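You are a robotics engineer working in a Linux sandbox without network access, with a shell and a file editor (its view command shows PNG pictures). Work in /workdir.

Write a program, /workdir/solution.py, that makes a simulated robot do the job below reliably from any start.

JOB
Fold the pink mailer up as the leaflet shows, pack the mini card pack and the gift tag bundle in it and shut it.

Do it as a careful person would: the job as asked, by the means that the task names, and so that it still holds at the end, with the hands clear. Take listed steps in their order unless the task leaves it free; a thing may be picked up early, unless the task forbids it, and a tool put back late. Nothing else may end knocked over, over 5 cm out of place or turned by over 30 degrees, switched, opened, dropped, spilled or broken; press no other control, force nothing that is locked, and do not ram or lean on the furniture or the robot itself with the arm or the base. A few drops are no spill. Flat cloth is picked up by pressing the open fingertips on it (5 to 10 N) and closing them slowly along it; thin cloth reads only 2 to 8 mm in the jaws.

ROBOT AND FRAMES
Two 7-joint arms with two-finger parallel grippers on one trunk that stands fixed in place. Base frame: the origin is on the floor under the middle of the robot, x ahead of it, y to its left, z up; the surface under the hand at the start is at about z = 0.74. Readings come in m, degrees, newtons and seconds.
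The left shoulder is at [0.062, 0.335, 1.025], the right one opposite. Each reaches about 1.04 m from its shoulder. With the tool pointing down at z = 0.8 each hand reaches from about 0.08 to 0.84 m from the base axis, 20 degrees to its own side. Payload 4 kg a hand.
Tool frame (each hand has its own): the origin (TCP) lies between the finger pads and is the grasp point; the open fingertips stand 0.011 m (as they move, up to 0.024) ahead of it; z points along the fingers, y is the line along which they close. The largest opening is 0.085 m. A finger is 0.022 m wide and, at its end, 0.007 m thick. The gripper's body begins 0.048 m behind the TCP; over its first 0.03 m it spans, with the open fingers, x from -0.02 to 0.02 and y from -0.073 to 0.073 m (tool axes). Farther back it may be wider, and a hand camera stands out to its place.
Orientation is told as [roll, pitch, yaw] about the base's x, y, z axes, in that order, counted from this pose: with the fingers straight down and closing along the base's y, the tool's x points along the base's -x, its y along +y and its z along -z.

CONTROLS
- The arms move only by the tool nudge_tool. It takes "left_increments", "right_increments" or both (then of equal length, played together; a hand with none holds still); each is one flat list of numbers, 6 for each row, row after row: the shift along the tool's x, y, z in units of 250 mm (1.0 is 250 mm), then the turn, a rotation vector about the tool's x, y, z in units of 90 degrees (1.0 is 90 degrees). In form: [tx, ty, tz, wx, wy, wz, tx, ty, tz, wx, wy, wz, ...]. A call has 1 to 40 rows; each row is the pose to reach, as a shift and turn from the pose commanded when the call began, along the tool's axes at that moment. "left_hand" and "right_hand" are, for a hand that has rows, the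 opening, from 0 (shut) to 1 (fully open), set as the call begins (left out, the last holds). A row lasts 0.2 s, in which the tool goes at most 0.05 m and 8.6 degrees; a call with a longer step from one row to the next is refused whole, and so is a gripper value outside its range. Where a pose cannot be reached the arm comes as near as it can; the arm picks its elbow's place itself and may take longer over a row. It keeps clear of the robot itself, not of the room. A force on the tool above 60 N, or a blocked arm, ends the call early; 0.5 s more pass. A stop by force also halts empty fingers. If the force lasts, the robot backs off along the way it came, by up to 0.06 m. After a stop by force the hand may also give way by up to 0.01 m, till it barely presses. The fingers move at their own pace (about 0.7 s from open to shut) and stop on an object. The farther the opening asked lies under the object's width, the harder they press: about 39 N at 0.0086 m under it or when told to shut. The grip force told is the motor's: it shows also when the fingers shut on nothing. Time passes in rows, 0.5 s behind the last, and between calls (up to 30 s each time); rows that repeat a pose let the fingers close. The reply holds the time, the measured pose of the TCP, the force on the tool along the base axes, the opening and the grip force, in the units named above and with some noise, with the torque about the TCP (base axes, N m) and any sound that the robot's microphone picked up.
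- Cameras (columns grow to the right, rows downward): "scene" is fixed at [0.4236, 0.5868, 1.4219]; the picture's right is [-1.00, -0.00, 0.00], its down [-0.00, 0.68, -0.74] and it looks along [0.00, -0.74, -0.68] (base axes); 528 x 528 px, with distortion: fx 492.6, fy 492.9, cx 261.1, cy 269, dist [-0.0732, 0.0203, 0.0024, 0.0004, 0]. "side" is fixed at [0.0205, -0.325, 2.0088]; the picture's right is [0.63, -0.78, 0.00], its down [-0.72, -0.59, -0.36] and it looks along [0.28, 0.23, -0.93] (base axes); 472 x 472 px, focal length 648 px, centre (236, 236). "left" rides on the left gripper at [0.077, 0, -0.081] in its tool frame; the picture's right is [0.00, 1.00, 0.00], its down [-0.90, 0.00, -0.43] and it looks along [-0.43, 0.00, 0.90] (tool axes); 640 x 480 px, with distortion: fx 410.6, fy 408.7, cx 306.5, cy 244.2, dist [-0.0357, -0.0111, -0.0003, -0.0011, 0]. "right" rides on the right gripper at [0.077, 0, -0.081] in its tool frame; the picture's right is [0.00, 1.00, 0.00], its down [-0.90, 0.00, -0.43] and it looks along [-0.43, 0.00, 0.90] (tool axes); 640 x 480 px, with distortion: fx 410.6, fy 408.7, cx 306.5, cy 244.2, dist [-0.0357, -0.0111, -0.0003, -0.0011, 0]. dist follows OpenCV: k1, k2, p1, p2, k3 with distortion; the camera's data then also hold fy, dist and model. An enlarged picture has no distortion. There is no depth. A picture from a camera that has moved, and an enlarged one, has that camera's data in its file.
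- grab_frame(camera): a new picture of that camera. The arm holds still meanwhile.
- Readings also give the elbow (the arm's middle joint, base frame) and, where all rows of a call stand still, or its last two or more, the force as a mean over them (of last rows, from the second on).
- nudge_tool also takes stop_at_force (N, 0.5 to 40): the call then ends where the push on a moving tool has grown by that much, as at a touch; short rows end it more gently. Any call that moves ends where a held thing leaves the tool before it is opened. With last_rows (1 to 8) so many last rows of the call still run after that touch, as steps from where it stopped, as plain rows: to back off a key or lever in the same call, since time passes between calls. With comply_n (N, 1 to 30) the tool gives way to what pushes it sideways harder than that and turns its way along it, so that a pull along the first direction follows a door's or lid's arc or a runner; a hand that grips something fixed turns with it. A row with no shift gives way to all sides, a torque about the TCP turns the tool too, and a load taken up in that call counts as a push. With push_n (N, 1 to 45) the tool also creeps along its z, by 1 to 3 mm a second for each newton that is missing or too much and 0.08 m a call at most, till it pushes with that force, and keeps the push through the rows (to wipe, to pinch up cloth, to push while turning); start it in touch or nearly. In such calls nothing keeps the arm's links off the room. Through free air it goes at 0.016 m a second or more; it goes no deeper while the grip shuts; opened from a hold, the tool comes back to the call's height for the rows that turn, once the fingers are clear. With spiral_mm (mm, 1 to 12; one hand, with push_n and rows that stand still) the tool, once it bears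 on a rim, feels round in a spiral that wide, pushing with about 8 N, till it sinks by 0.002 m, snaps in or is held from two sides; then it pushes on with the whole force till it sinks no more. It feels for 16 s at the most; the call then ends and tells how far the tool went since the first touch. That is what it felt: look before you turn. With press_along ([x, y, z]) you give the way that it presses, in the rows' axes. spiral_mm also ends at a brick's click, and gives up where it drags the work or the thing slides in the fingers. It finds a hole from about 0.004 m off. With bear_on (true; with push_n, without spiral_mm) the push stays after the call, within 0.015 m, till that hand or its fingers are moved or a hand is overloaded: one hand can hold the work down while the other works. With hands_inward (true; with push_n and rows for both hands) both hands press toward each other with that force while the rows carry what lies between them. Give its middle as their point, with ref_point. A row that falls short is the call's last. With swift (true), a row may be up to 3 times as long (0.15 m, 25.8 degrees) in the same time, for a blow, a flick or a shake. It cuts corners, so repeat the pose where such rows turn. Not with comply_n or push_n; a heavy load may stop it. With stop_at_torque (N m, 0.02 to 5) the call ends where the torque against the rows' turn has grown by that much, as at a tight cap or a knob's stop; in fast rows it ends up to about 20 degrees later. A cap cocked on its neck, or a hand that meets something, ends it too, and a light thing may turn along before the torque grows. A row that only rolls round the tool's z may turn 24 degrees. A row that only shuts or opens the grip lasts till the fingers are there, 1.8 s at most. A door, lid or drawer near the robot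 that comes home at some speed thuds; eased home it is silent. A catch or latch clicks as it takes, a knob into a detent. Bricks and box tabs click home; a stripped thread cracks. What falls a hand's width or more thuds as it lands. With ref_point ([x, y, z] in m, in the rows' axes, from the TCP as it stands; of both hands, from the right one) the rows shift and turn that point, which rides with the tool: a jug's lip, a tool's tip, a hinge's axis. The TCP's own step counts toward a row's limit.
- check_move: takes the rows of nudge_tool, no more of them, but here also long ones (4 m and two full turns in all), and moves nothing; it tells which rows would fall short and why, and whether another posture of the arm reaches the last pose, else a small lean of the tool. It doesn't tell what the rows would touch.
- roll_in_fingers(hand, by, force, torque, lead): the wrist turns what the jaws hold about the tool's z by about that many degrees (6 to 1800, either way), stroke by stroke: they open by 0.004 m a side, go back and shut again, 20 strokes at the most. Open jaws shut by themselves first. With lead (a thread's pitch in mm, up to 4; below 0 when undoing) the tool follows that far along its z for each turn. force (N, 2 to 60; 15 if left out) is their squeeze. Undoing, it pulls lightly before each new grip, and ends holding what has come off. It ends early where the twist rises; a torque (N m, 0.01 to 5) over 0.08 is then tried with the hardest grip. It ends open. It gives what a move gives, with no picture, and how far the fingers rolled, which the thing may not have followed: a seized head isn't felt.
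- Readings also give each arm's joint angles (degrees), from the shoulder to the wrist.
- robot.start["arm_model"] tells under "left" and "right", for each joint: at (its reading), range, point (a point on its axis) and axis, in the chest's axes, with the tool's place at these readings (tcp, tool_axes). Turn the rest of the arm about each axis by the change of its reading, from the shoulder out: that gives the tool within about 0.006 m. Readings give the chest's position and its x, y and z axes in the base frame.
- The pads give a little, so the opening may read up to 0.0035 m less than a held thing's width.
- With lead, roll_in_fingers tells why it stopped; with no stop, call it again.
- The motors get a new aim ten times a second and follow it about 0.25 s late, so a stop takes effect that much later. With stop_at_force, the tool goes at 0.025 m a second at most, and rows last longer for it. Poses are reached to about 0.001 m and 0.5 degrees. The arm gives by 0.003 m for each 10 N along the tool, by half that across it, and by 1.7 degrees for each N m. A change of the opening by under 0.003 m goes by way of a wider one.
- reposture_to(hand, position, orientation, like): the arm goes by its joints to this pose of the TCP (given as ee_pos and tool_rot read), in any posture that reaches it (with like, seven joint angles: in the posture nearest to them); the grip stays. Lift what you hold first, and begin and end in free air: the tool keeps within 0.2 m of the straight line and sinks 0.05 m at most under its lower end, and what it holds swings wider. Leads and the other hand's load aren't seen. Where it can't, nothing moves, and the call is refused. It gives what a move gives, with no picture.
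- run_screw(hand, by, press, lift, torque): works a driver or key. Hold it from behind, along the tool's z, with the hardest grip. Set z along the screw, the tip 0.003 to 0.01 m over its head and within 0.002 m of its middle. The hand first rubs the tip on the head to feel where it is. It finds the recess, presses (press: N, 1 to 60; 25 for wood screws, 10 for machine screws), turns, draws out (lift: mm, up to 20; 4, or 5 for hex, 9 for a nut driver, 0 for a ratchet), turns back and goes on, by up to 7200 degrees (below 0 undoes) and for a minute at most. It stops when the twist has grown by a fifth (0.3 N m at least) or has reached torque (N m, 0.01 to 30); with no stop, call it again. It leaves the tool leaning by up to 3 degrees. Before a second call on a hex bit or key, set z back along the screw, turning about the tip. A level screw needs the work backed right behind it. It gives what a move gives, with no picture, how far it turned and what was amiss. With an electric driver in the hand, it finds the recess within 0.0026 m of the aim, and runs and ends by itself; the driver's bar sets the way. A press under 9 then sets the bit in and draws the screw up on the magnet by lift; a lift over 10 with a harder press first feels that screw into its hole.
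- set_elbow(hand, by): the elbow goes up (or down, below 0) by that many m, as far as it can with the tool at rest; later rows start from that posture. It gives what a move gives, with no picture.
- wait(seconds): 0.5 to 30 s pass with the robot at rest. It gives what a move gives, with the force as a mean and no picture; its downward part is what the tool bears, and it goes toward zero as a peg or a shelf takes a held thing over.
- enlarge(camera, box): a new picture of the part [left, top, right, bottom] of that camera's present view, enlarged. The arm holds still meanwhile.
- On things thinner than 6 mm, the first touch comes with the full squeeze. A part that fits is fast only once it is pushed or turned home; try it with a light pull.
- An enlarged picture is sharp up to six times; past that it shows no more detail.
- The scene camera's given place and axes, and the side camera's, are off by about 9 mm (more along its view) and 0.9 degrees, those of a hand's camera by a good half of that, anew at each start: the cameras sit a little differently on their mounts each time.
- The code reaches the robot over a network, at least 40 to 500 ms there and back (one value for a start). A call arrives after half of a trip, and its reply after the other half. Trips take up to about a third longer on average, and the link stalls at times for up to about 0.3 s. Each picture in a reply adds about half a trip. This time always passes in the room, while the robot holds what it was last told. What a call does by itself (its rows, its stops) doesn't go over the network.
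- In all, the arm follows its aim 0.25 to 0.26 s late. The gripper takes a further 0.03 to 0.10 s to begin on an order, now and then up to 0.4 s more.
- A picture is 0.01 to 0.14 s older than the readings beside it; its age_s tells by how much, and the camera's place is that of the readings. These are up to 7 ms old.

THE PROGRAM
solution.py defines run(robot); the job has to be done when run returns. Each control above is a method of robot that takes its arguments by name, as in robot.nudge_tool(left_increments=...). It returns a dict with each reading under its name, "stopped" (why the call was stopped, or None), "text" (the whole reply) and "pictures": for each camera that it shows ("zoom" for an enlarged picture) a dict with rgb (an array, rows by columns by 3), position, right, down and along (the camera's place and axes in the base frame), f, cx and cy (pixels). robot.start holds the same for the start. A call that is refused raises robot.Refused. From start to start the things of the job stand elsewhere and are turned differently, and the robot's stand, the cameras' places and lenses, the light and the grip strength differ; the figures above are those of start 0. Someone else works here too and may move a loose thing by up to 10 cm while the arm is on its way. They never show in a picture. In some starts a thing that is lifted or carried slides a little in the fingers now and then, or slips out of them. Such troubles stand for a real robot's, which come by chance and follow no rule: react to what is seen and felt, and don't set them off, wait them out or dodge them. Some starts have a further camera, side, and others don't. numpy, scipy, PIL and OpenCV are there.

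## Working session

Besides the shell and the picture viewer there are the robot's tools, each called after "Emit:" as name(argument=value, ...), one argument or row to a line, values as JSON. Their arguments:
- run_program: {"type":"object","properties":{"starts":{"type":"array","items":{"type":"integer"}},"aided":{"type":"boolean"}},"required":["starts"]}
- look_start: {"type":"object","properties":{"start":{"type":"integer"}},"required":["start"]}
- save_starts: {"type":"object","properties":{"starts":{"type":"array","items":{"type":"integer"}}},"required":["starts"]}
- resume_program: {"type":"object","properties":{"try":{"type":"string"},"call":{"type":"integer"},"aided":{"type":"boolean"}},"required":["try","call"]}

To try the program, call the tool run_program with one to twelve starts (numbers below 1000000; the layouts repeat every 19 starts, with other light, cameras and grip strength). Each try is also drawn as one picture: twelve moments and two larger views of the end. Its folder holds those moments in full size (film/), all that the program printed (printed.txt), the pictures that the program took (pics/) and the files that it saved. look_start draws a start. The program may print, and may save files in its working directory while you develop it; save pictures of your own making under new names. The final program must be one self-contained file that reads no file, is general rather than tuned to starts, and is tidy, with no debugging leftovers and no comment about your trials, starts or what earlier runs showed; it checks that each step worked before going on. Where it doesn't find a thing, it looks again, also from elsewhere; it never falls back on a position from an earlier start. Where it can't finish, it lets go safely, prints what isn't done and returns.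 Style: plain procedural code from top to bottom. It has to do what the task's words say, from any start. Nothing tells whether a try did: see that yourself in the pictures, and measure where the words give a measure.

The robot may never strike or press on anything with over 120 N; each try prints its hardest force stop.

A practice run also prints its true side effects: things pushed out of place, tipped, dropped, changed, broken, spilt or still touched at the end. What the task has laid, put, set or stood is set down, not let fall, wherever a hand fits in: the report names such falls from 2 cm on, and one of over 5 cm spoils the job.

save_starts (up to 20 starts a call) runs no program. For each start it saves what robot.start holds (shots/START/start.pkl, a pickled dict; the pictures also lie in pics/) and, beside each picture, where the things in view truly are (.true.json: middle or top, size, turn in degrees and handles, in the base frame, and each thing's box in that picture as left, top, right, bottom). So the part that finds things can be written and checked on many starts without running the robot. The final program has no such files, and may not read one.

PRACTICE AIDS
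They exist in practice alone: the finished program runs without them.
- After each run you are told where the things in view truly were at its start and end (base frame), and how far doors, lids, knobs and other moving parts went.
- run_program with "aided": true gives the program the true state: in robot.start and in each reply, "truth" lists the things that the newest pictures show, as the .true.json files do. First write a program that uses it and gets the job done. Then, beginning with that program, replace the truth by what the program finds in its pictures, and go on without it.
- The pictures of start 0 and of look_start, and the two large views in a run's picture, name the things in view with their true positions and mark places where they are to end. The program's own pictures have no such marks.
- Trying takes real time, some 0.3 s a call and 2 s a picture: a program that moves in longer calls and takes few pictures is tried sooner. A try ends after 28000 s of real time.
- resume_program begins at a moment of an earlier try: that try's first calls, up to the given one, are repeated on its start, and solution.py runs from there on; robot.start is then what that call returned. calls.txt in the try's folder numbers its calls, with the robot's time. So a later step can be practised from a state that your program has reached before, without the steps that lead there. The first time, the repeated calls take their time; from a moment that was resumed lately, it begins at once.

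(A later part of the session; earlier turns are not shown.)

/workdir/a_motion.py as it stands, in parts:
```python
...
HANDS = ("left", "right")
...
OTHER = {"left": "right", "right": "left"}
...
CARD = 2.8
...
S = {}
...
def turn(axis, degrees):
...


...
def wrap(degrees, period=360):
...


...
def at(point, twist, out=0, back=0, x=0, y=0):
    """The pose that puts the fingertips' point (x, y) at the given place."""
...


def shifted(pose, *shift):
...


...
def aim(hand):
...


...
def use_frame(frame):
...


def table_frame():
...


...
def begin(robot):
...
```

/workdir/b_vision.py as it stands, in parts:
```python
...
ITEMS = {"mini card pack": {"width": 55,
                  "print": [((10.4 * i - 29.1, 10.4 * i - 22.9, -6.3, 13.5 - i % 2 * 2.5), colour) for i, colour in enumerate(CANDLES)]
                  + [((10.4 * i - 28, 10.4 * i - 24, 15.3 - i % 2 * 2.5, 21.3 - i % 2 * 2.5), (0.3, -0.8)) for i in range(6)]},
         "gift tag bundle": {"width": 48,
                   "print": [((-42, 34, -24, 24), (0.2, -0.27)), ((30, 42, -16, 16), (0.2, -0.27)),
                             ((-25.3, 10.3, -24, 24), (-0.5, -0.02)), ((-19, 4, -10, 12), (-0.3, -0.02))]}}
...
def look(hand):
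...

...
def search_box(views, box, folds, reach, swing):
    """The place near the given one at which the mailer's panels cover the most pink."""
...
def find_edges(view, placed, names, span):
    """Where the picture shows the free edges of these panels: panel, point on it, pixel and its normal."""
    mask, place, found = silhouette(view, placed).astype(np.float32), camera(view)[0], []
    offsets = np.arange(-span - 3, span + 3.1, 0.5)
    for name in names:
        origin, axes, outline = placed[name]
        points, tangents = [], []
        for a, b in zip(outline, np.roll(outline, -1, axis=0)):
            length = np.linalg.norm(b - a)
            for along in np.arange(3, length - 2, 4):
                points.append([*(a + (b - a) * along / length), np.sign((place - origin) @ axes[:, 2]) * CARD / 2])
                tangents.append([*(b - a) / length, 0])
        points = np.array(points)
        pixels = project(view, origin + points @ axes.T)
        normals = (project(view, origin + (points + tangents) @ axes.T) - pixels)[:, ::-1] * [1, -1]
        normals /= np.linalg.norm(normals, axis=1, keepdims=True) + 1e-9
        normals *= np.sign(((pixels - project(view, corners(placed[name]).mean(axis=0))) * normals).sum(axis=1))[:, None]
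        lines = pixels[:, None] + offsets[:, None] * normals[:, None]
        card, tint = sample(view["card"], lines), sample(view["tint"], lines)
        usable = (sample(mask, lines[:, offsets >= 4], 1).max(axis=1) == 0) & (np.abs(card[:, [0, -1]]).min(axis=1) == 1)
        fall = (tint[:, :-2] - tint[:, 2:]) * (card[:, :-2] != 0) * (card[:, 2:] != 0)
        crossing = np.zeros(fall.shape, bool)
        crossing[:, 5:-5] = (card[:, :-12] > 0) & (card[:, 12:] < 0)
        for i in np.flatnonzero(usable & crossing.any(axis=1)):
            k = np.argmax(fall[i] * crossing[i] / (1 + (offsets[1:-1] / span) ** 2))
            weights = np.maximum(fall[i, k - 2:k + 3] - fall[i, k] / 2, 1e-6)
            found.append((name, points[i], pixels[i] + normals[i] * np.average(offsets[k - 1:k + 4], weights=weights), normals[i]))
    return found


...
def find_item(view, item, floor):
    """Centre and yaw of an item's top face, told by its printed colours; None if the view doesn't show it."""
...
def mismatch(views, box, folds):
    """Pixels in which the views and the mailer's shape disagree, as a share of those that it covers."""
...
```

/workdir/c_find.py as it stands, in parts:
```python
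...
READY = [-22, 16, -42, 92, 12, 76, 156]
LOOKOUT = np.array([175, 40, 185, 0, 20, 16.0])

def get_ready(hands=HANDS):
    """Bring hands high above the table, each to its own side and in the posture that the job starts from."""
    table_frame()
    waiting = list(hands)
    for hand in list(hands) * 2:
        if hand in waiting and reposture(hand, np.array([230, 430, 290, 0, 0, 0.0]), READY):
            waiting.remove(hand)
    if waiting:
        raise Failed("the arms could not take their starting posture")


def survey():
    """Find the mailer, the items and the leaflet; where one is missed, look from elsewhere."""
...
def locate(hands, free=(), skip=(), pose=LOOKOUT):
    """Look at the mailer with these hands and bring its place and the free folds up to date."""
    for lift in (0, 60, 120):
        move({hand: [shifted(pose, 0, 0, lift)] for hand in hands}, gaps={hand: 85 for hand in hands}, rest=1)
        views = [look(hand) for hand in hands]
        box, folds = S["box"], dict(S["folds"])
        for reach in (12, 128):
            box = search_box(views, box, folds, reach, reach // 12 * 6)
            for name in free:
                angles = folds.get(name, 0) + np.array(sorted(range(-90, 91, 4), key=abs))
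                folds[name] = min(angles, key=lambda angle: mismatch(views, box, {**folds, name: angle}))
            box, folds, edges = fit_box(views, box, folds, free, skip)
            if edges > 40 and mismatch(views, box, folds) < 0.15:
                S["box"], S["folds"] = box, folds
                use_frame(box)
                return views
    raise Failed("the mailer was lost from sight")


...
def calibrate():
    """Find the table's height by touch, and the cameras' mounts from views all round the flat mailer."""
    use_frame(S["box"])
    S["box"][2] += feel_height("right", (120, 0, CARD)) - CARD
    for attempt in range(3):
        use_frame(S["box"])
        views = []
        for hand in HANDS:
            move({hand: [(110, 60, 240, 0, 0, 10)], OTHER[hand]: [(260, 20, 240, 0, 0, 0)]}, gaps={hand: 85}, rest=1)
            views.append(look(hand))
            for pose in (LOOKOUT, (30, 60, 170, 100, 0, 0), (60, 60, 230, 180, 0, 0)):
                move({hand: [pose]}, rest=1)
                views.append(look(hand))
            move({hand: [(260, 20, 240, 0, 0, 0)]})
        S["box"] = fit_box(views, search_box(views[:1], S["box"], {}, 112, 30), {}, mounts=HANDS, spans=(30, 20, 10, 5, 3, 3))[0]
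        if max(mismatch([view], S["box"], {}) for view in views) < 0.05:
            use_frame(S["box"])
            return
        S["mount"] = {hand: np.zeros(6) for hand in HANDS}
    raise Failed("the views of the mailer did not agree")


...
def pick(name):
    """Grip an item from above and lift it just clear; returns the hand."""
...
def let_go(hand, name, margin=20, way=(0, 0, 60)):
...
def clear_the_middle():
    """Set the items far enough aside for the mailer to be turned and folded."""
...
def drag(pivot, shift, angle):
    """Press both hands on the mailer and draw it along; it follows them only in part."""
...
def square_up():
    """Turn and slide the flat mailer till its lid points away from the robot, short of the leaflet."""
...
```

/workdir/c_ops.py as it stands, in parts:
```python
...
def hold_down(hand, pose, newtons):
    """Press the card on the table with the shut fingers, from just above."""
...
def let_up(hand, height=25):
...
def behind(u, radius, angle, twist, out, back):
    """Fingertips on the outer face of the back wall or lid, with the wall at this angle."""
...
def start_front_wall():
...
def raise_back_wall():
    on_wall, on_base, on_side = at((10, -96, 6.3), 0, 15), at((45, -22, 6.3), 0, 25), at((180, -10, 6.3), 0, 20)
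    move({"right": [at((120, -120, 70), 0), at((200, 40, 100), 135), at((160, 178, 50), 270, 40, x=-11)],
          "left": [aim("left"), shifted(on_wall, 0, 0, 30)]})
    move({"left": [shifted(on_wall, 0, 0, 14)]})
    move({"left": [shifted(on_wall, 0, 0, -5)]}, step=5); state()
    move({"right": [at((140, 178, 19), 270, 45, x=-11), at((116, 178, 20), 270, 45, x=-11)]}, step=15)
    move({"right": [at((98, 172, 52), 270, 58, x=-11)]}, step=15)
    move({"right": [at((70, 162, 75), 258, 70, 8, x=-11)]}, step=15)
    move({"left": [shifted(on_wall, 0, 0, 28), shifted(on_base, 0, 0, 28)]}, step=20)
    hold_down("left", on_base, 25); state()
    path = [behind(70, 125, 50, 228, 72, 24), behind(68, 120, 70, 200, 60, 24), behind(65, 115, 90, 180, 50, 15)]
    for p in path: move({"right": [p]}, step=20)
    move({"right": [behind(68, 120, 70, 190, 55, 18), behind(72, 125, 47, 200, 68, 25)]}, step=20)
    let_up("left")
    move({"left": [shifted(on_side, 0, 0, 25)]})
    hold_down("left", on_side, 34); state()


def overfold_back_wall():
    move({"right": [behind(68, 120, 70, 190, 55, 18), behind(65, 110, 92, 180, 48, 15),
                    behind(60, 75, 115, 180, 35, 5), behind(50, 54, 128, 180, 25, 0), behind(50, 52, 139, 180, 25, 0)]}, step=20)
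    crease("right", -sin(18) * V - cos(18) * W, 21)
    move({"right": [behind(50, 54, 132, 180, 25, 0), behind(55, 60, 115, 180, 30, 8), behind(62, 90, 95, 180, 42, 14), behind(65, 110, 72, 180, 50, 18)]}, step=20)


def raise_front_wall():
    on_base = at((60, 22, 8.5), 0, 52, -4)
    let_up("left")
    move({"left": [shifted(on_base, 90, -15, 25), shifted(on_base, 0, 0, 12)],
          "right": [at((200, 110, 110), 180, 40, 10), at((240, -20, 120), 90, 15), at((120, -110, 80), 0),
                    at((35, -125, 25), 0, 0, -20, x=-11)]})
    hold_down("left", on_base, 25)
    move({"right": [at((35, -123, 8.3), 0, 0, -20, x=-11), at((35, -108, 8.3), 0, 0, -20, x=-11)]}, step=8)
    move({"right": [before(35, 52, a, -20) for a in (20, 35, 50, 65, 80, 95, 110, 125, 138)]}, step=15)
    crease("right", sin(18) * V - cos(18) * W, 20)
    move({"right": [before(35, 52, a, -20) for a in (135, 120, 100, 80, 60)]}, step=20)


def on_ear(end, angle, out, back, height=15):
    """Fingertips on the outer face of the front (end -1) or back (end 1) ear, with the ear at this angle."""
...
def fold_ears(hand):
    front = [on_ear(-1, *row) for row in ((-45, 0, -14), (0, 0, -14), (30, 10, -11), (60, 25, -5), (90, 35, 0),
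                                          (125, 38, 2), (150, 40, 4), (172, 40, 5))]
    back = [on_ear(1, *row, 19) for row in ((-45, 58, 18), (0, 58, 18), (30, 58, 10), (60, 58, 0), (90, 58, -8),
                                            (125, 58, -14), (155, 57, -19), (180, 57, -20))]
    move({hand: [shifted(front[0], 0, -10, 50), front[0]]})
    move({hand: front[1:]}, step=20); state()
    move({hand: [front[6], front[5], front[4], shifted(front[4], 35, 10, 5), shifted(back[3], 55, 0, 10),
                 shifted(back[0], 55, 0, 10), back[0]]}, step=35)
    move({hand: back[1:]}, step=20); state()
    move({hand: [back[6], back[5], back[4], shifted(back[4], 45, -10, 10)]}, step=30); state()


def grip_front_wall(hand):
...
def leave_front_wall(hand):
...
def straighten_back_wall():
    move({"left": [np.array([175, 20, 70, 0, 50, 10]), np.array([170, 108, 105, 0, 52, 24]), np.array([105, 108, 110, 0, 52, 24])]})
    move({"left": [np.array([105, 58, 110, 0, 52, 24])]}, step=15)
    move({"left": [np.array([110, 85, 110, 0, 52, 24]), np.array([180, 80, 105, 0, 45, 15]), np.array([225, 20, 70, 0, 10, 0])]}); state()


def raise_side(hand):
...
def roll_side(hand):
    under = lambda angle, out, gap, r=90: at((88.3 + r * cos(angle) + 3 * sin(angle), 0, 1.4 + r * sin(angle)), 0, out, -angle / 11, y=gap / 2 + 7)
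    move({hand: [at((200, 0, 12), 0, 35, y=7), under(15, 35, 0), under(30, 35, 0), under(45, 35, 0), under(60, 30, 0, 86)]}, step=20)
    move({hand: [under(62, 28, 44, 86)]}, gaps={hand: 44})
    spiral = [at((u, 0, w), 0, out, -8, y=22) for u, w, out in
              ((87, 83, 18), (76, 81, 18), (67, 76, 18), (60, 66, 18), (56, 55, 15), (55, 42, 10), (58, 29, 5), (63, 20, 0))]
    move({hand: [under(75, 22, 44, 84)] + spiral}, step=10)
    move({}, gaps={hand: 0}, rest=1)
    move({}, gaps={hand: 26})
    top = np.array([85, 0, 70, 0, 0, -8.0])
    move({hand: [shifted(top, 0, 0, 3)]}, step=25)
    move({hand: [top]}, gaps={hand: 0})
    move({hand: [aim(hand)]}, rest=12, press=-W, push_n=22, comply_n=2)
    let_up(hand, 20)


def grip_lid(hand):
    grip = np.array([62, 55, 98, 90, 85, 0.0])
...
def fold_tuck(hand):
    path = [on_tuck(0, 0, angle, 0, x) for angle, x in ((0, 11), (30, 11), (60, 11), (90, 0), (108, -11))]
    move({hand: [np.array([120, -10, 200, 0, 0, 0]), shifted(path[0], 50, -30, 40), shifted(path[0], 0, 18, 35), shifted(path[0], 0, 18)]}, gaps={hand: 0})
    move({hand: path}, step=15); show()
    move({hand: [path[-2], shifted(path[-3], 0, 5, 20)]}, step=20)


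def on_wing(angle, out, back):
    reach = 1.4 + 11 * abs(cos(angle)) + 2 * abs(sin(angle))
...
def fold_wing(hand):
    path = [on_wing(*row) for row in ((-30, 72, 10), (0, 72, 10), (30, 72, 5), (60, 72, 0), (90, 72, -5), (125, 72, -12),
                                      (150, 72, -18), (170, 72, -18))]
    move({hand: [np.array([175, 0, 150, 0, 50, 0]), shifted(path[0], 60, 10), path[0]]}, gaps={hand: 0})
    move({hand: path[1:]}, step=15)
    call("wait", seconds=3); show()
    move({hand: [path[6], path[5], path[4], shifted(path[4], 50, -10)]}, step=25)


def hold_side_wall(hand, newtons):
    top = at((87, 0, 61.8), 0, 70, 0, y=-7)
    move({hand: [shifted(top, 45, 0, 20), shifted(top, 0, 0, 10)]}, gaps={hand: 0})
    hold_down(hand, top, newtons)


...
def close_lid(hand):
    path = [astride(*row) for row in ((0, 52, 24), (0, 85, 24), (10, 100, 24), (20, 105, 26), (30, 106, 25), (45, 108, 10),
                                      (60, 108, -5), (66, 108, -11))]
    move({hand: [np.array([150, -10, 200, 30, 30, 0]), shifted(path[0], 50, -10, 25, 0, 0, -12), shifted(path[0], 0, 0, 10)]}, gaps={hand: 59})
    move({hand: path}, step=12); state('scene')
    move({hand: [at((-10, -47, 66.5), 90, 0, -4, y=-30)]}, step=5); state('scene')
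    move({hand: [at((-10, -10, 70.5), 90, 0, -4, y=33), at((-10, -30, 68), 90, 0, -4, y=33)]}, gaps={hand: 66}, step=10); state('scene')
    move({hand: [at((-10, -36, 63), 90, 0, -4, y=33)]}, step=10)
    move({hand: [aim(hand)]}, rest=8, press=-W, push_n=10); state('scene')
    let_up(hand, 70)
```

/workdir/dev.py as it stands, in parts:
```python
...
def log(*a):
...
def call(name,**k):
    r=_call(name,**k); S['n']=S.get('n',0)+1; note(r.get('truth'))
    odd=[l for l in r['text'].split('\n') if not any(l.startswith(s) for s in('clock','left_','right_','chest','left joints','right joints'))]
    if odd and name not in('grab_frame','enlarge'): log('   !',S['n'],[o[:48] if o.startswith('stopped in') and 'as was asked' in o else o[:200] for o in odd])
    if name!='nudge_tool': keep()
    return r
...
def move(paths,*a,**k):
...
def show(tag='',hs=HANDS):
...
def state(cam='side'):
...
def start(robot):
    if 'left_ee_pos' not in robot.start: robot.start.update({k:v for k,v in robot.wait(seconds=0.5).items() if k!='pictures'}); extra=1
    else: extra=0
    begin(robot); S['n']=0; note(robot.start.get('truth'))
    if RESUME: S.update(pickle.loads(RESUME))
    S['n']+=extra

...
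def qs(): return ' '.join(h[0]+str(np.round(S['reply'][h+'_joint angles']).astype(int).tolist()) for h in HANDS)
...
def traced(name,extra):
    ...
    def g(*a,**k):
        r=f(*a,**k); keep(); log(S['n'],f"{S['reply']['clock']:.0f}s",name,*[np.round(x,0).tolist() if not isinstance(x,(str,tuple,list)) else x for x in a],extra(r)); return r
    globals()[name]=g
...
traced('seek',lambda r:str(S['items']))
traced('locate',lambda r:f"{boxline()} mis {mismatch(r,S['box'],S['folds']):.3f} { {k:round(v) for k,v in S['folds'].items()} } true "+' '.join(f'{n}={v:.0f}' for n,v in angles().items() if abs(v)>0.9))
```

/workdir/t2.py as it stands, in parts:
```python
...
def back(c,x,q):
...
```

```bash
cd /workdir && python3 - <<'E'
s=open('b_vision.py').read()
s=s.replace('''        crossing[:, 5:-5] = (card[:, :-12] > 0) & (card[:, 12:] < 0)
''','''        crossing[:, 5:-5] = (card[:, :-12] > 0) & (card[:, 12:] < 0) & (fall[:, 5:-5] > 1)
''')
open('b_vision.py','w').write(s)
s=open('c_find.py').read()
s=s.replace("LOOKOUT = np.array([175, 40, 185, 0, 20, 16.0])","LOOKOUT = np.array([175, 35, 185, 12, 22, 14.0])")
s=s.replace('''                angles = folds.get(name, 0) + np.array(sorted(range(-90, 91, 4), key=abs))
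                folds[name] = min(angles, key=lambda angle: mismatch(views, box, {**folds, name: angle}))
''','''                expected = S["folds"].get(name, 0)
                folds[name] = min(np.arange(-24, 125, 4.0), key=lambda angle: abs(angle - expected) / 40000
                                  + mismatch(views, box, {**folds, name: angle}))
''')
s=s.replace('''            move({hand: [(110, 60, 240, 0, 0, 10)], OTHER[hand]: [(260, 20, 240, 0, 0, 0)]}, gaps={hand: 85}, rest=1)
            views.append(look(hand))
            for pose in (LOOKOUT, (30, 60, 170, 100, 0, 0), (60, 60, 230, 180, 0, 0)):
''','''            move({hand: [(210, 50, 240, 20, 0, 5)], OTHER[hand]: [(270, 20, 240, 20, 0, 0)]}, gaps={hand: 85}, rest=1)
            views.append(look(hand))
            for pose in (LOOKOUT, (-30, 10, 220, 0, 0, 10), (0, 150, 170, 90, 0, 0), (70, 30, 220, 180, 0, 0)):
''').replace("move({hand: [(260, 20, 240, 0, 0, 0)]})","move({hand: [(270, 20, 240, 20, 0, 0)]})").replace("search_box(views[:1], S[\"box\"], {}, 112, 30)","search_box(views, S[\"box\"], {}, 112, 30)")
s=s.replace('''    table_frame()
    waiting = list(hands)
''','''    table_frame()
    low = [hand for hand in hands if aim(hand)[2] < 230]
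    if low:
        move({hand: [np.r_[aim(hand)[:2], 290, aim(hand)[3:]]] for hand in low})
    waiting = list(hands)
''')
open('c_find.py','w').write(s)

s=open('c_ops.py').read()
s=s.replace('''    move({"right": [behind(68, 120, 70, 190, 55, 18), behind(72, 125, 47, 200, 68, 25)]}, step=20)
    let_up("left")
    move({"left": [shifted(on_side, 0, 0, 25)]})
    hold_down("left", on_side, 34); state()


def overfold_back_wall():
''','''    move({"right": [behind(68, 120, 70, 190, 55, 18), behind(72, 125, 47, 200, 68, 25)]}, step=20)
    let_up("left")
    move({"left": [shifted(on_base, 110, -10, 70)]})
    S["folds"]["back"] = 47


def overfold_back_wall():
    on_side = at((180, -10, 6.3), 0, 20)
    move({"left": [shifted(on_side, 0, 0, 25)]}, gaps={"left": 0})
    hold_down("left", on_side, 34)
''')
s=s.replace('''    on_wall, on_base, on_side = at((10, -96, 6.3), 0, 15), at((45, -22, 6.3), 0, 25), at((180, -10, 6.3), 0, 20)
    move({"right": [at((120, -120, 70), 0), at((200, 40, 100), 135), at((160, 178, 50), 270, 40, x=-11)],
          "left": [aim("left"), shifted(on_wall, 0, 0, 30)]})
''','''    on_wall, on_base = at((10, -96, 6.3), 0, 15), at((45, -22, 6.3), 0, 25)
    move({"right": [at((200, 40, 100), 135), at((160, 178, 50), 270, 40, x=-11)],
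          "left": [shifted(on_wall, 60, 0, 80), shifted(on_wall, 0, 0, 30)]}, gaps={"left": 0, "right": 0})
''')
s=s.replace('''behind(65, 110, 72, 180, 50, 18)]}, step=20)
''','''behind(65, 110, 72, 180, 50, 18)]}, step=20)
    let_up("left")
    move({"right": [at((200, 110, 110), 180, 40, 10), at((240, 20, 160), 90, 15)]})
    S["folds"]["back"] = 73
''')
s=s.replace('''    let_up("left")
    move({"left": [shifted(on_base, 90, -15, 25), shifted(on_base, 0, 0, 12)],
          "right": [at((200, 110, 110), 180, 40, 10), at((240, -20, 120), 90, 15), at((120, -110, 80), 0),
                    at((35, -125, 25), 0, 0, -20, x=-11)]})
''','''    move({"left": [shifted(on_base, 110, -25, 60), shifted(on_base, 60, -15, 25), shifted(on_base, 0, 0, 12)],
          "right": [at((120, -110, 80), 0), at((35, -125, 25), 0, 0, -20, x=-11)]}, gaps={"left": 0, "right": 0})
''')
s=s.replace('''(135, 120, 100, 80, 60)]}, step=20)
''','''(135, 120, 100, 80, 60)]}, step=20)
    move({"right": [at((80, -110, 70), 0, 0, -14), at((160, -60, 130), 5, 10)]})
    S["folds"].update({"front": 85, **{hand + end: -20 for hand in HANDS for end in (" front ear", " back ear")}})
''')
s=s.replace('''    move({hand: [shifted(front[0], 0, -10, 50), front[0]]})''','''    move({hand: [shifted(front[0], 45, 0, 90), shifted(front[0], 0, -10, 50), front[0]]}, gaps={hand: 0})''')
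s=s.replace('''shifted(back[4], 45, -10, 10)]}, step=30); state()
''','''shifted(back[4], 45, -10, 10), (180, 0, 80, 0, 35, 0)]}, step=30)
    S["folds"].update({hand + " front ear": 90, hand + " back ear": 90})
''')
s=s.replace('''    move({"left": [np.array([175, 20, 70, 0, 50, 10]), np.array([170, 108, 105, 0, 52, 24]), np.array([105, 108, 110, 0, 52, 24])]})''','''    move({"left": [(185, 30, 90, 0, 50, 10), (170, 108, 105, 0, 52, 24), (105, 108, 110, 0, 52, 24)]}, gaps={"left": 0})''')
s=s.replace('''np.array([225, 20, 70, 0, 10, 0])]}); state()
''','''np.array([215, 30, 120, 5, 20, 5])]})
    S["folds"]["back"] = 87
''')
s=s.replace('''    let_up(hand, 20)
''','''    let_up(hand, 20)
    move({hand: [(190, -20, 120, 0, 25, 0)]})
    S["folds"].update({hand + part: 90 for part in (" outer", " top", " inner")})
''')
s=s.replace('''    move({hand: [path[-2], shifted(path[-3], 0, 5, 20)]}, step=20)
''','''    move({hand: [path[-2], shifted(path[-3], 0, 5, 20)]}, step=20)
    move({hand: [(170, 0, 215, 0, 20, 0)]})
    S["folds"]["tuck"] = 53
''')
s=s.replace('''shifted(path[4], 50, -10)]}, step=25)
''','''shifted(path[4], 50, -10), (190, 10, 160, 5, 45, 5)]}, step=25)
    S["folds"][hand + " wing"] = 92
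''')
s=s.replace("top = at((87, 0, 61.8), 0, 70, 0, y=-7)\n    move({hand: [shifted(top, 45, 0, 20),","top = at((86, 0, 61.8), 0, 70, 0, y=-7)\n    move({hand: [shifted(top, 70, 0, 40), shifted(top, 45, 0, 20),")
s=s.replace('''    let_up(hand, 70)
''','''    let_up(hand, 70)
    S["folds"].update(lid=90, tuck=90)
''')
s=s.replace("; state('scene')","; state('side' if S['side'] else 'scene')").replace("; state()","")
s+='''

def put_in(name, place):
    """Carry an item into the open box and set it down this far to its hand's side of the middle."""
    hand = pick(name)
    use_frame(S["box"])
    above = np.array([place, -7, 92, 0, -12, 0])
    if aim(hand)[0] > 200:
        move({hand: [(190, -7, aim(hand)[2], 0, 0, 0)]}, step=30)
    move({hand: [np.r_[aim(hand)[:2], 92, aim(hand)[3:]], above]}, step=30)
    move({hand: [shifted(above, 0, 0, -85)]}, step=5, stop_at_force=4); show('down',[hand])
    let_go(hand, name, 9, (0, 0, 80))
    move({hand: [(40, -25, 150, 0, 0, 0)]}, gaps={hand: 85}, rest=1)
    seen = find_item(look(hand), ITEMS[name], S["box"][2] + CARD); log('in box', seen is not None and (turn(W,S['box'][3]).T@(seen[:3]-S['box'][:3])).round(1), seen, T.get(name))
    move({hand: [(170, -10, 170, 10, 15, 0)]})
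'''
open('c_ops.py','w').write(s)
s=open('dev.py').read()
s=s.replace("begin(robot); S['n']=0;","begin(robot); S['side']='side' in robot.start.get('pictures',{}); S['n']=0;")
s=s.replace("if odd and name not in","odd=[o for o in odd if 'as was asked' not in o]\n    if odd and name not in")
s=s.replace("{ {k:round(v) for k,v in S['folds'].items()} } true ","{' '.join(f'{k}={v:.0f}'.replace('left ','L').replace('right ','R').replace(' ear','E') for k,v in S['folds'].items() if v!=90 and v!=-20)} | true ")
s=s.replace("*[np.round(x,0).tolist() if not isinstance(x,(str,tuple,list)) else x for x in a]","*[np.round(x,0).tolist() if not isinstance(x,(str,tuple,list)) else x if isinstance(x,str) else ''.join(y[0] for y in x) for x in a[:1 if name=='locate' else 3]]")
s+='''for _n in 'start_front_wall raise_back_wall overfold_back_wall raise_front_wall fold_ears grip_front_wall straighten_back_wall raise_side roll_side grip_lid fold_tuck fold_wing hold_side_wall close_lid put_in'.split(): traced(_n,lambda r:qs())
'''
open('dev.py','w').write(s)
E
cat > e.py <<'E'
LID=("lid","tuck","left wing","right wing")
EARS=tuple(h+e for h in HANDS for e in (" front ear"," back ear"))
def side(h): return (h+" outer",h+" top",h+" inner")
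def run(robot):
    start(robot)
    get_ready(); survey(); clear_the_middle(); get_ready(); square_up(); get_ready(); calibrate(); locate(HANDS)
    start_front_wall(); S["folds"]["front"]=16; locate(HANDS,["front"])
    raise_back_wall(); locate(["left"],["back","front"],LID)
    overfold_back_wall(); get_ready(); use_frame(S["box"]); locate(HANDS,["back","front"],LID)
    for i in range(4):
        if S["box"][0]>425: break
        drag(np.zeros(2),(np.array([450,0])-S["box"][:2])/0.66,2*wrap(-90-S["box"][3])); use_frame(S["box"]); locate(HANDS,["back","front"],LID)
    raise_front_wall(); locate(["right"],["back","front"],LID+EARS)
    fold_ears("right"); locate(["right"],["back","front","right front ear","right back ear"],LID+EARS)
    grip_front_wall("right"); let_up("left",10); move({"left":[(170,-10,70,0,30,0)]}); locate(["left"],["back","front"],LID+EARS)
    fold_ears("left"); straighten_back_wall(); locate(["left"],["back","front","left front ear","left back ear"],LID+EARS)
    raise_side("left"); roll_side("left"); leave_front_wall("right"); locate(HANDS,["back","front"],LID+EARS)
    grip_front_wall("left"); locate(["right"],["back","front"],LID+EARS)
    raise_side("right"); roll_side("right"); leave_front_wall("left"); get_ready(); use_frame(S["box"]); locate(HANDS,["back","front"],LID+EARS)
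    move({"left":[(260,0,240,20,0,0)]})
    put_in("gift tag bundle",38); move({"right":[(260,0,240,20,0,0)]}); put_in("mini card pack",34)
    get_ready(); use_frame(S["box"]); locate(HANDS,["back","front"],LID+EARS)
    grip_lid("left"); fold_tuck("right"); fold_wing("right"); locate(["right"],["back","lid","tuck","right wing"],EARS)
    hold_side_wall("right",30); move({},gaps={"left":40}); move({"left":[shifted(aim("left"),100,0,10)]})
    fold_wing("left"); locate(["left"],["back","lid","tuck","left wing"],EARS)
    close_lid("left"); let_up("right",30); move({"left":[(170,0,170,20,20,0)],"right":[(170,0,130,0,45,0)]}); locate(HANDS,["lid"],EARS)
E
./mk
```

```text
(no output)
```

Emit:
run_program(
  starts=[5,16,10],
  aided=true,
)

```text
start 5: the program crashed; ended at 463 s after 240 calls; force stops 0; side effects: none; picture: runs/047_start5/film.png
truly, at the start (base frame, m): pink mailer middle [0.475, -0.041, 0.741], turned -86.0 degrees; mini card pack middle [0.557, 0.264, 0.749], turned -24.0 degrees; pink mailer inside top [0.479, -0.041, 0.743], turned -86.0 degrees; gift tag bundle middle [0.515, -0.371, 0.749], turned 172.0 degrees; pink mailer left inner wall middle [0.462, 0.141, 0.741], turned to 0.0 degrees (shut 90.0, open 0.0); pink mailer left wall top middle [0.464, 0.109, 0.741], turned to 0.0 degrees (shut 90.0, open 0.0); pink mailer right front ear middle [0.402, -0.156, 0.741], turned to -0.0 degrees (shut 90.0, open 0.0); pink mailer left outer wall middle [0.466, 0.076, 0.741], turned to -0.0 degrees (shut 90.0, open 0.0); pink mailer right wall top middle [0.487, -0.192, 0.741], turned to 0.0 degrees (shut 90.0, open 0.0); pink mailer right outer wall middle [0.484, -0.159, 0.741], turned to -0.0 degrees (shut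 90.0, open 0.0); pink mailer right inner wall middle [0.489, -0.224, 0.741], turned to 0.0 degrees (shut 90.0, open 0.0); pink mailer left front ear middle [0.385, 0.061, 0.741], turned to -0.0 degrees (shut 90.0, open 0.0); pink mailer left back ear middle [0.549, 0.073, 0.741], turned to 0.0 degrees (shut 90.0, open 0.0); pink mailer front wall middle [0.392, -0.048, 0.741], turned to 0.0 degrees (shut 90.0, open 0.0); pink mailer right back ear middle [0.565, -0.144, 0.741], turned to 0.0 degrees (shut 90.0, open 0.0); pink mailer back wall middle [0.559, -0.035, 0.741], turned to -0.0 degrees (shut 90.0, open 0.0)
truly, at the end (base frame, m): pink mailer middle [0.437, 0.02, 0.741], turned -88.0 degrees; mini card pack middle [0.435, 0.055, 0.752], turned -177.0 degrees; pink mailer inside top [0.441, 0.02, 0.743], turned -88.0 degrees; gift tag bundle middle [0.446, -0.018, 0.752], turned 3.0 degrees; pink mailer right lid wing middle [0.504, -0.076, 0.853], turned to 1.2 degrees (shut 90.0, open 0.0); pink mailer left lid wing middle [0.495, 0.121, 0.853], turned to 1.3 degrees (shut 90.0, open 0.0); pink mailer tuck flap middle [0.506, 0.023, 0.93], turned to -0.0 degrees (shut 90.0, open 0.0); pink mailer lid middle [0.5, 0.022, 0.853], turned to 0.6 degrees (shut 90.0, open 0.0); pink mailer left wall top middle [0.433, 0.105, 0.801], turned to 84.1 degrees (shut 90.0, open 0.0); pink mailer right wall top middle [0.44, -0.066, 0.801], turned to 88.9 degrees (shut 90.0, open 0.0); pink mailer right back ear middle [0.473, -0.064, 0.772], turned to 89.4 degrees (shut 90.0, open 0.0); pink mailer left back ear middle [0.466, 0.106, 0.772], turned to 89.4 degrees (shut 90.0, open 0.0); pink mailer right outer wall middle [0.44, -0.069, 0.771], turned to 89.5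 degrees (shut 90.0, open 0.0); pink mailer left outer wall middle [0.433, 0.108, 0.771], turned to 89.5 degrees (shut 90.0, open 0.0); pink mailer left inner wall middle [0.433, 0.101, 0.772], turned to 95.2 degrees (shut 90.0, open 0.0); pink mailer right inner wall middle [0.44, -0.062, 0.772], turned to 90.4 degrees (shut 90.0, open 0.0)
truly, parts that move: pink mailer left inner wall turns from 90 (shut) to 0 (open) degrees: 0 at the start, 0 to 109.6 on the way, 95.2 at the end; pink mailer left wall top turns from 90 (shut) to 0 (open) degrees: 0 at the start, -0.9 to 95.2 on the way, 84.1 at the end; pink mailer right front ear turns from 90 (shut) to 0 (open) degrees: -0 at the start, -50.8 to 168 on the way, 89.4 at the end; pink mailer left outer wall turns from 90 (shut) to 0 (open) degrees: -0 at the start, -0.1 to 90.4 on the way, 89.5 at the end; pink mailer right wall top turns from 90 (shut) to 0 (open) degrees: 0 at the start, 0 to 94.4 on the way, 88.9 at the end; pink mailer right outer wall turns from 90 (shut) to 0 (open) degrees: -0 at the start, -0 to 90.4 on the way, 89.5 at the end; pink mailer right inner wall turns from 90 (shut) to 0 (open) degrees: 0 at the start, 0 to 110 on the way, 90.4 at the end; pink mailer left front ear turns from 90 (shut) to 0 (open) degrees: -0 at the start, -50.8 to 172 on the way, 89.4 at the end
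Traceback (most recent call last):
  File "solution.py", line 1051, in run
    get_ready(); use_frame(S["box"]); locate(HANDS,["back","front"],LID+EARS)
                                      ~~~~~~^^^^^^^^^^^^^^^^^^^^^^^^^^^^^^^^^
  File "solution.py", line 1019, in g
    r=f(*a,**k); keep(); log(S['n'],f"{S['reply']['clock']:.0f}s",name,*[np.round(x,0).tolist() if not isinstance(x,(str,tuple,list)) else x if isinstance(x,str) else ''.join(y[0] for y in x) for x in a[:1 if name=='locate' else 3]],extra(r)); return r
  File "solution.py", line 520, in locate
    raise Failed("the mailer was lost from sight")
<run_path>.Failed: the mailer was lost from sight

start 16: the program crashed; ended at 270 s after 150 calls; force stops 0; side effects: card mailer is still touched; picture: runs/047_start16/film.png
truly, at the start (base frame, m): pink mailer middle [0.369, 0.012, 0.741], turned -112.0 degrees; mini card pack middle [0.339, 0.274, 0.749], turned 179.0 degrees; pink mailer inside top [0.373, 0.01, 0.743], turned -112.0 degrees; gift tag bundle middle [0.44, -0.302, 0.749], turned 82.0 degrees; pink mailer left inner wall middle [0.439, 0.181, 0.741], turned to 0.0 degrees (shut 90.0, open 0.0); pink mailer right back ear middle [0.404, -0.12, 0.741], turned to 0.0 degrees (shut 90.0, open 0.0); pink mailer right lid wing middle [0.485, -0.143, 0.741], turned to 0.0 degrees (shut 90.0, open 0.0); pink mailer left wall top middle [0.427, 0.151, 0.741], turned to 0.0 degrees (shut 90.0, open 0.0); pink mailer left outer wall middle [0.414, 0.121, 0.741], turned to -0.0 degrees (shut 90.0, open 0.0); pink mailer left back ear middle [0.487, 0.081, 0.741], turned to 0.0 degrees (shut 90.0, open 0.0); pink mailer right wall top middle [0.312, -0.128, 0.741], turned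 to 0.0 degrees (shut 90.0, open 0.0); pink mailer right outer wall middle [0.324, -0.098, 0.741], turned to -0.0 degrees (shut 90.0, open 0.0); pink mailer right inner wall middle [0.299, -0.158, 0.741], turned to 0.0 degrees (shut 90.0, open 0.0); pink mailer back wall middle [0.447, -0.02, 0.741], turned to -0.0 degrees (shut 90.0, open 0.0); pink mailer lid middle [0.522, -0.051, 0.741], turned to -0.0 degrees (shut 90.0, open 0.0); pink mailer left front ear middle [0.335, 0.143, 0.741], turned to -0.0 degrees (shut 90.0, open 0.0)
truly, at the end (base frame, m): pink mailer middle [0.486, -0.023, 0.741], turned -94.0 degrees; mini card pack middle [0.328, 0.384, 0.749], turned 179.0 degrees; pink mailer inside top [0.49, -0.023, 0.743], turned -94.0 degrees; gift tag bundle middle [0.446, -0.394, 0.749], turned 81.0 degrees; pink mailer left outer wall middle [0.495, 0.095, 0.742], turned to 0.3 degrees (shut 90.0, open 0.0); pink mailer left back ear middle [0.565, 0.08, 0.764], turned to -8.7 degrees (shut 90.0, open 0.0); pink mailer left wall top middle [0.497, 0.127, 0.742], turned to -0.0 degrees (shut 90.0, open 0.0); pink mailer back wall middle [0.555, -0.028, 0.767], turned to 60.5 degrees (shut 90.0, open 0.0); pink mailer left front ear middle [0.424, 0.087, 0.768], turned to -30.3 degrees (shut 90.0, open 0.0); pink mailer left lid wing middle [0.567, 0.07, 0.845], turned to -0.5 degrees (shut 90.0, open 0.0); pink mailer front wall middle [0.428, -0.019, 0.77], turned to 81.9 degrees (shut 90.0, open 0.0); pink mailer left inner wall middle [0.499, 0.16, 0.742], turned to 0.4 degrees (shut 90.0, open 0.0); pink mailer lid middle [0.56, -0.028, 0.844], turned to 39.7 degrees (shut 90.0, open 0.0); pink mailer right front ear middle [0.446, -0.107, 0.773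], turned to 87.0 degrees (shut 90.0, open 0.0); pink mailer tuck flap middle [0.547, -0.027, 0.922], turned to -1.2 degrees (shut 90.0, open 0.0); pink mailer right back ear middle [0.549, -0.136, 0.765], turned to -5.6 degrees (shut 90.0, open 0.0)
truly, parts that move: pink mailer left inner wall turns from 90 (shut) to 0 (open) degrees: 0 at the start, 0 to 0.9 on the way, 0.4 at the end; pink mailer right back ear turns from 90 (shut) to 0 (open) degrees: 0 at the start, -29.9 to 0.1 on the way, -5.6 at the end; pink mailer right lid wing turns from 90 (shut) to 0 (open) degrees: 0 at the start, 0 to 14.7 on the way, 1.3 at the end; pink mailer left wall top turns from 90 (shut) to 0 (open) degrees: 0 at the start, -0.8 to 0.5 on the way, -0 at the end; pink mailer left outer wall turns from 90 (shut) to 0 (open) degrees: -0 at the start, -0.1 to 4.5 on the way, 0.3 at the end; pink mailer left back ear turns from 90 (shut) to 0 (open) degrees: 0 at the start, -29.9 to 0.1 on the way, -8.7 at the end; pink mailer right wall top turns from 90 (shut) to 0 (open) degrees: 0 at the start, 0 to 0.4 on the way, 0.2 at the end; pink mailer right outer wall turns from 90 (shut) to 0 (open) degrees: -0 at the start, -0 to 0.3 on the way, 0.3 at the end
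Traceback (most recent call last):
  File "solution.py", line 1043, in run
    fold_ears("right"); locate(["right"],["back","front","right front ear","right back ear"],LID+EARS)
                        ~~~~~~^^^^^^^^^^^^^^^^^^^^^^^^^^^^^^^^^^^^^^^^^^^^^^^^^^^^^^^^^^^^^^^^^^^^^^^^
  File "solution.py", line 1019, in g
    r=f(*a,**k); keep(); log(S['n'],f"{S['reply']['clock']:.0f}s",name,*[np.round(x,0).tolist() if not isinstance(x,(str,tuple,list)) else x if isinstance(x,str) else ''.join(y[0] for y in x) for x in a[:1 if name=='locate' else 3]],extra(r)); return r
  File "solution.py", line 520, in locate
    raise Failed("the mailer was lost from sight")
<run_path>.Failed: the mailer was lost from sight

start 10: the program crashed; ended at 352 s after 185 calls; force stops 0; side effects: none; picture: runs/047_start10/film.png
truly, at the start (base frame, m): pink mailer middle [0.324, 0.105, 0.741], turned -96.0 degrees; mini card pack middle [0.433, 0.405, 0.749], turned -173.0 degrees; pink mailer inside top [0.328, 0.105, 0.743], turned -96.0 degrees; gift tag bundle middle [0.411, -0.187, 0.749], turned 10.0 degrees; pink mailer right lid wing middle [0.479, -0.01, 0.741], turned to 0.0 degrees (shut 90.0, open 0.0); pink mailer right back ear middle [0.394, -0.011, 0.741], turned to 0.0 degrees (shut 90.0, open 0.0); pink mailer right wall top middle [0.308, -0.045, 0.741], turned to 0.0 degrees (shut 90.0, open 0.0); pink mailer right inner wall middle [0.305, -0.077, 0.741], turned to 0.0 degrees (shut 90.0, open 0.0); pink mailer right outer wall middle [0.312, -0.012, 0.741], turned to -0.0 degrees (shut 90.0, open 0.0); pink mailer lid middle [0.488, 0.088, 0.741], turned to -0.0 degrees (shut 90.0, open 0.0); pink mailer back wall middle [0.407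, 0.096, 0.741], turned to -0.0 degrees (shut 90.0, open 0.0); pink mailer tuck flap middle [0.566, 0.08, 0.741], turned to -0.0 degrees (shut 90.0, open 0.0); pink mailer left inner wall middle [0.342, 0.287, 0.741], turned to 0.0 degrees (shut 90.0, open 0.0); pink mailer left wall top middle [0.339, 0.255, 0.741], turned to 0.0 degrees (shut 90.0, open 0.0); pink mailer right front ear middle [0.231, 0.005, 0.741], turned to -0.0 degrees (shut 90.0, open 0.0); pink mailer left back ear middle [0.417, 0.205, 0.741], turned to 0.0 degrees (shut 90.0, open 0.0)
truly, at the end (base frame, m): pink mailer middle [0.491, -0.002, 0.741], turned -91.0 degrees; mini card pack middle [0.433, 0.405, 0.749], turned -173.0 degrees; pink mailer inside top [0.495, -0.002, 0.743], turned -91.0 degrees; gift tag bundle middle [0.401, -0.388, 0.749], turned 9.0 degrees; pink mailer tuck flap middle [0.55, -0.003, 0.92], turned to -1.1 degrees (shut 90.0, open 0.0); pink mailer left lid wing middle [0.566, 0.095, 0.844], turned to 0.8 degrees (shut 90.0, open 0.0); pink mailer right lid wing middle [0.562, -0.102, 0.844], turned to 1.2 degrees (shut 90.0, open 0.0); pink mailer left inner wall middle [0.492, 0.104, 0.812], turned to 67.7 degrees (shut 90.0, open 0.0); pink mailer left wall top middle [0.493, 0.125, 0.79], turned to 21.3 degrees (shut 90.0, open 0.0); pink mailer lid middle [0.565, -0.003, 0.844], turned to 42.2 degrees (shut 90.0, open 0.0); pink mailer left back ear middle [0.54, 0.086, 0.778], turned to 80.0 degrees (shut 90.0, open 0.0); pink mailer right back ear middle [0.539, -0.097, 0.777], turned to 67.9 degrees (shut 90.0, open 0.0); pink mailer left outer wall middle [0.492, 0.105, 0.764], turned to 50.5 degrees (shut 90.0, open 0.0); pink mailer left front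 ear middle [0.458, 0.084, 0.772], turned to 87.8 degrees (shut 90.0, open 0.0); pink mailer right front ear middle [0.455, -0.087, 0.772], turned to 87.6 degrees (shut 90.0, open 0.0); pink mailer right inner wall middle [0.488, -0.185, 0.743], turned to 0.2 degrees (shut 90.0, open 0.0)
truly, parts that move: pink mailer right lid wing turns from 90 (shut) to 0 (open) degrees: 0 at the start, 0 to 14.6 on the way, 1.2 at the end; pink mailer right back ear turns from 90 (shut) to 0 (open) degrees: 0 at the start, -36.2 to 136.7 on the way, 67.9 at the end; pink mailer right wall top turns from 90 (shut) to 0 (open) degrees: 0 at the start, 0 to 0.4 on the way, 0.4 at the end; pink mailer right inner wall turns from 90 (shut) to 0 (open) degrees: 0 at the start, 0 to 0.2 on the way, 0.2 at the end; pink mailer right outer wall turns from 90 (shut) to 0 (open) degrees: -0 at the start, -0 to 6.5 on the way, 0.7 at the end; pink mailer lid turns from 90 (shut) to 0 (open) degrees: -0 at the start, -0 to 91.5 on the way, 42.2 at the end; pink mailer back wall turns from 90 (shut) to 0 (open) degrees: -0 at the start, -0.1 to 150.4 on the way, 59.2 at the end; pink mailer tuck flap turns from 90 (shut) to 0 (open) degrees: -0 at the start, -1.3 to -0 on the way, -1.1 at the end
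Traceback (most recent call last):
  File "solution.py", line 1046, in run
    raise_side("left"); roll_side("left"); leave_front_wall("right"); locate(HANDS,["back","front"],LID+EARS)
                                                                      ~~~~~~^^^^^^^^^^^^^^^^^^^^^^^^^^^^^^^^^
  File "solution.py", line 1019, in g
    r=f(*a,**k); keep(); log(S['n'],f"{S['reply']['clock']:.0f}s",name,*[np.round(x,0).tolist() if not isinstance(x,(str,tuple,list)) else x if isinstance(x,str) else ''.join(y[0] for y in x) for x in a[:1 if name=='locate' else 3]],extra(r)); return r
  File "solution.py", line 520, in locate
    raise Failed("the mailer was lost from sight")
<run_path>.Failed: the mailer was lost from sight
```

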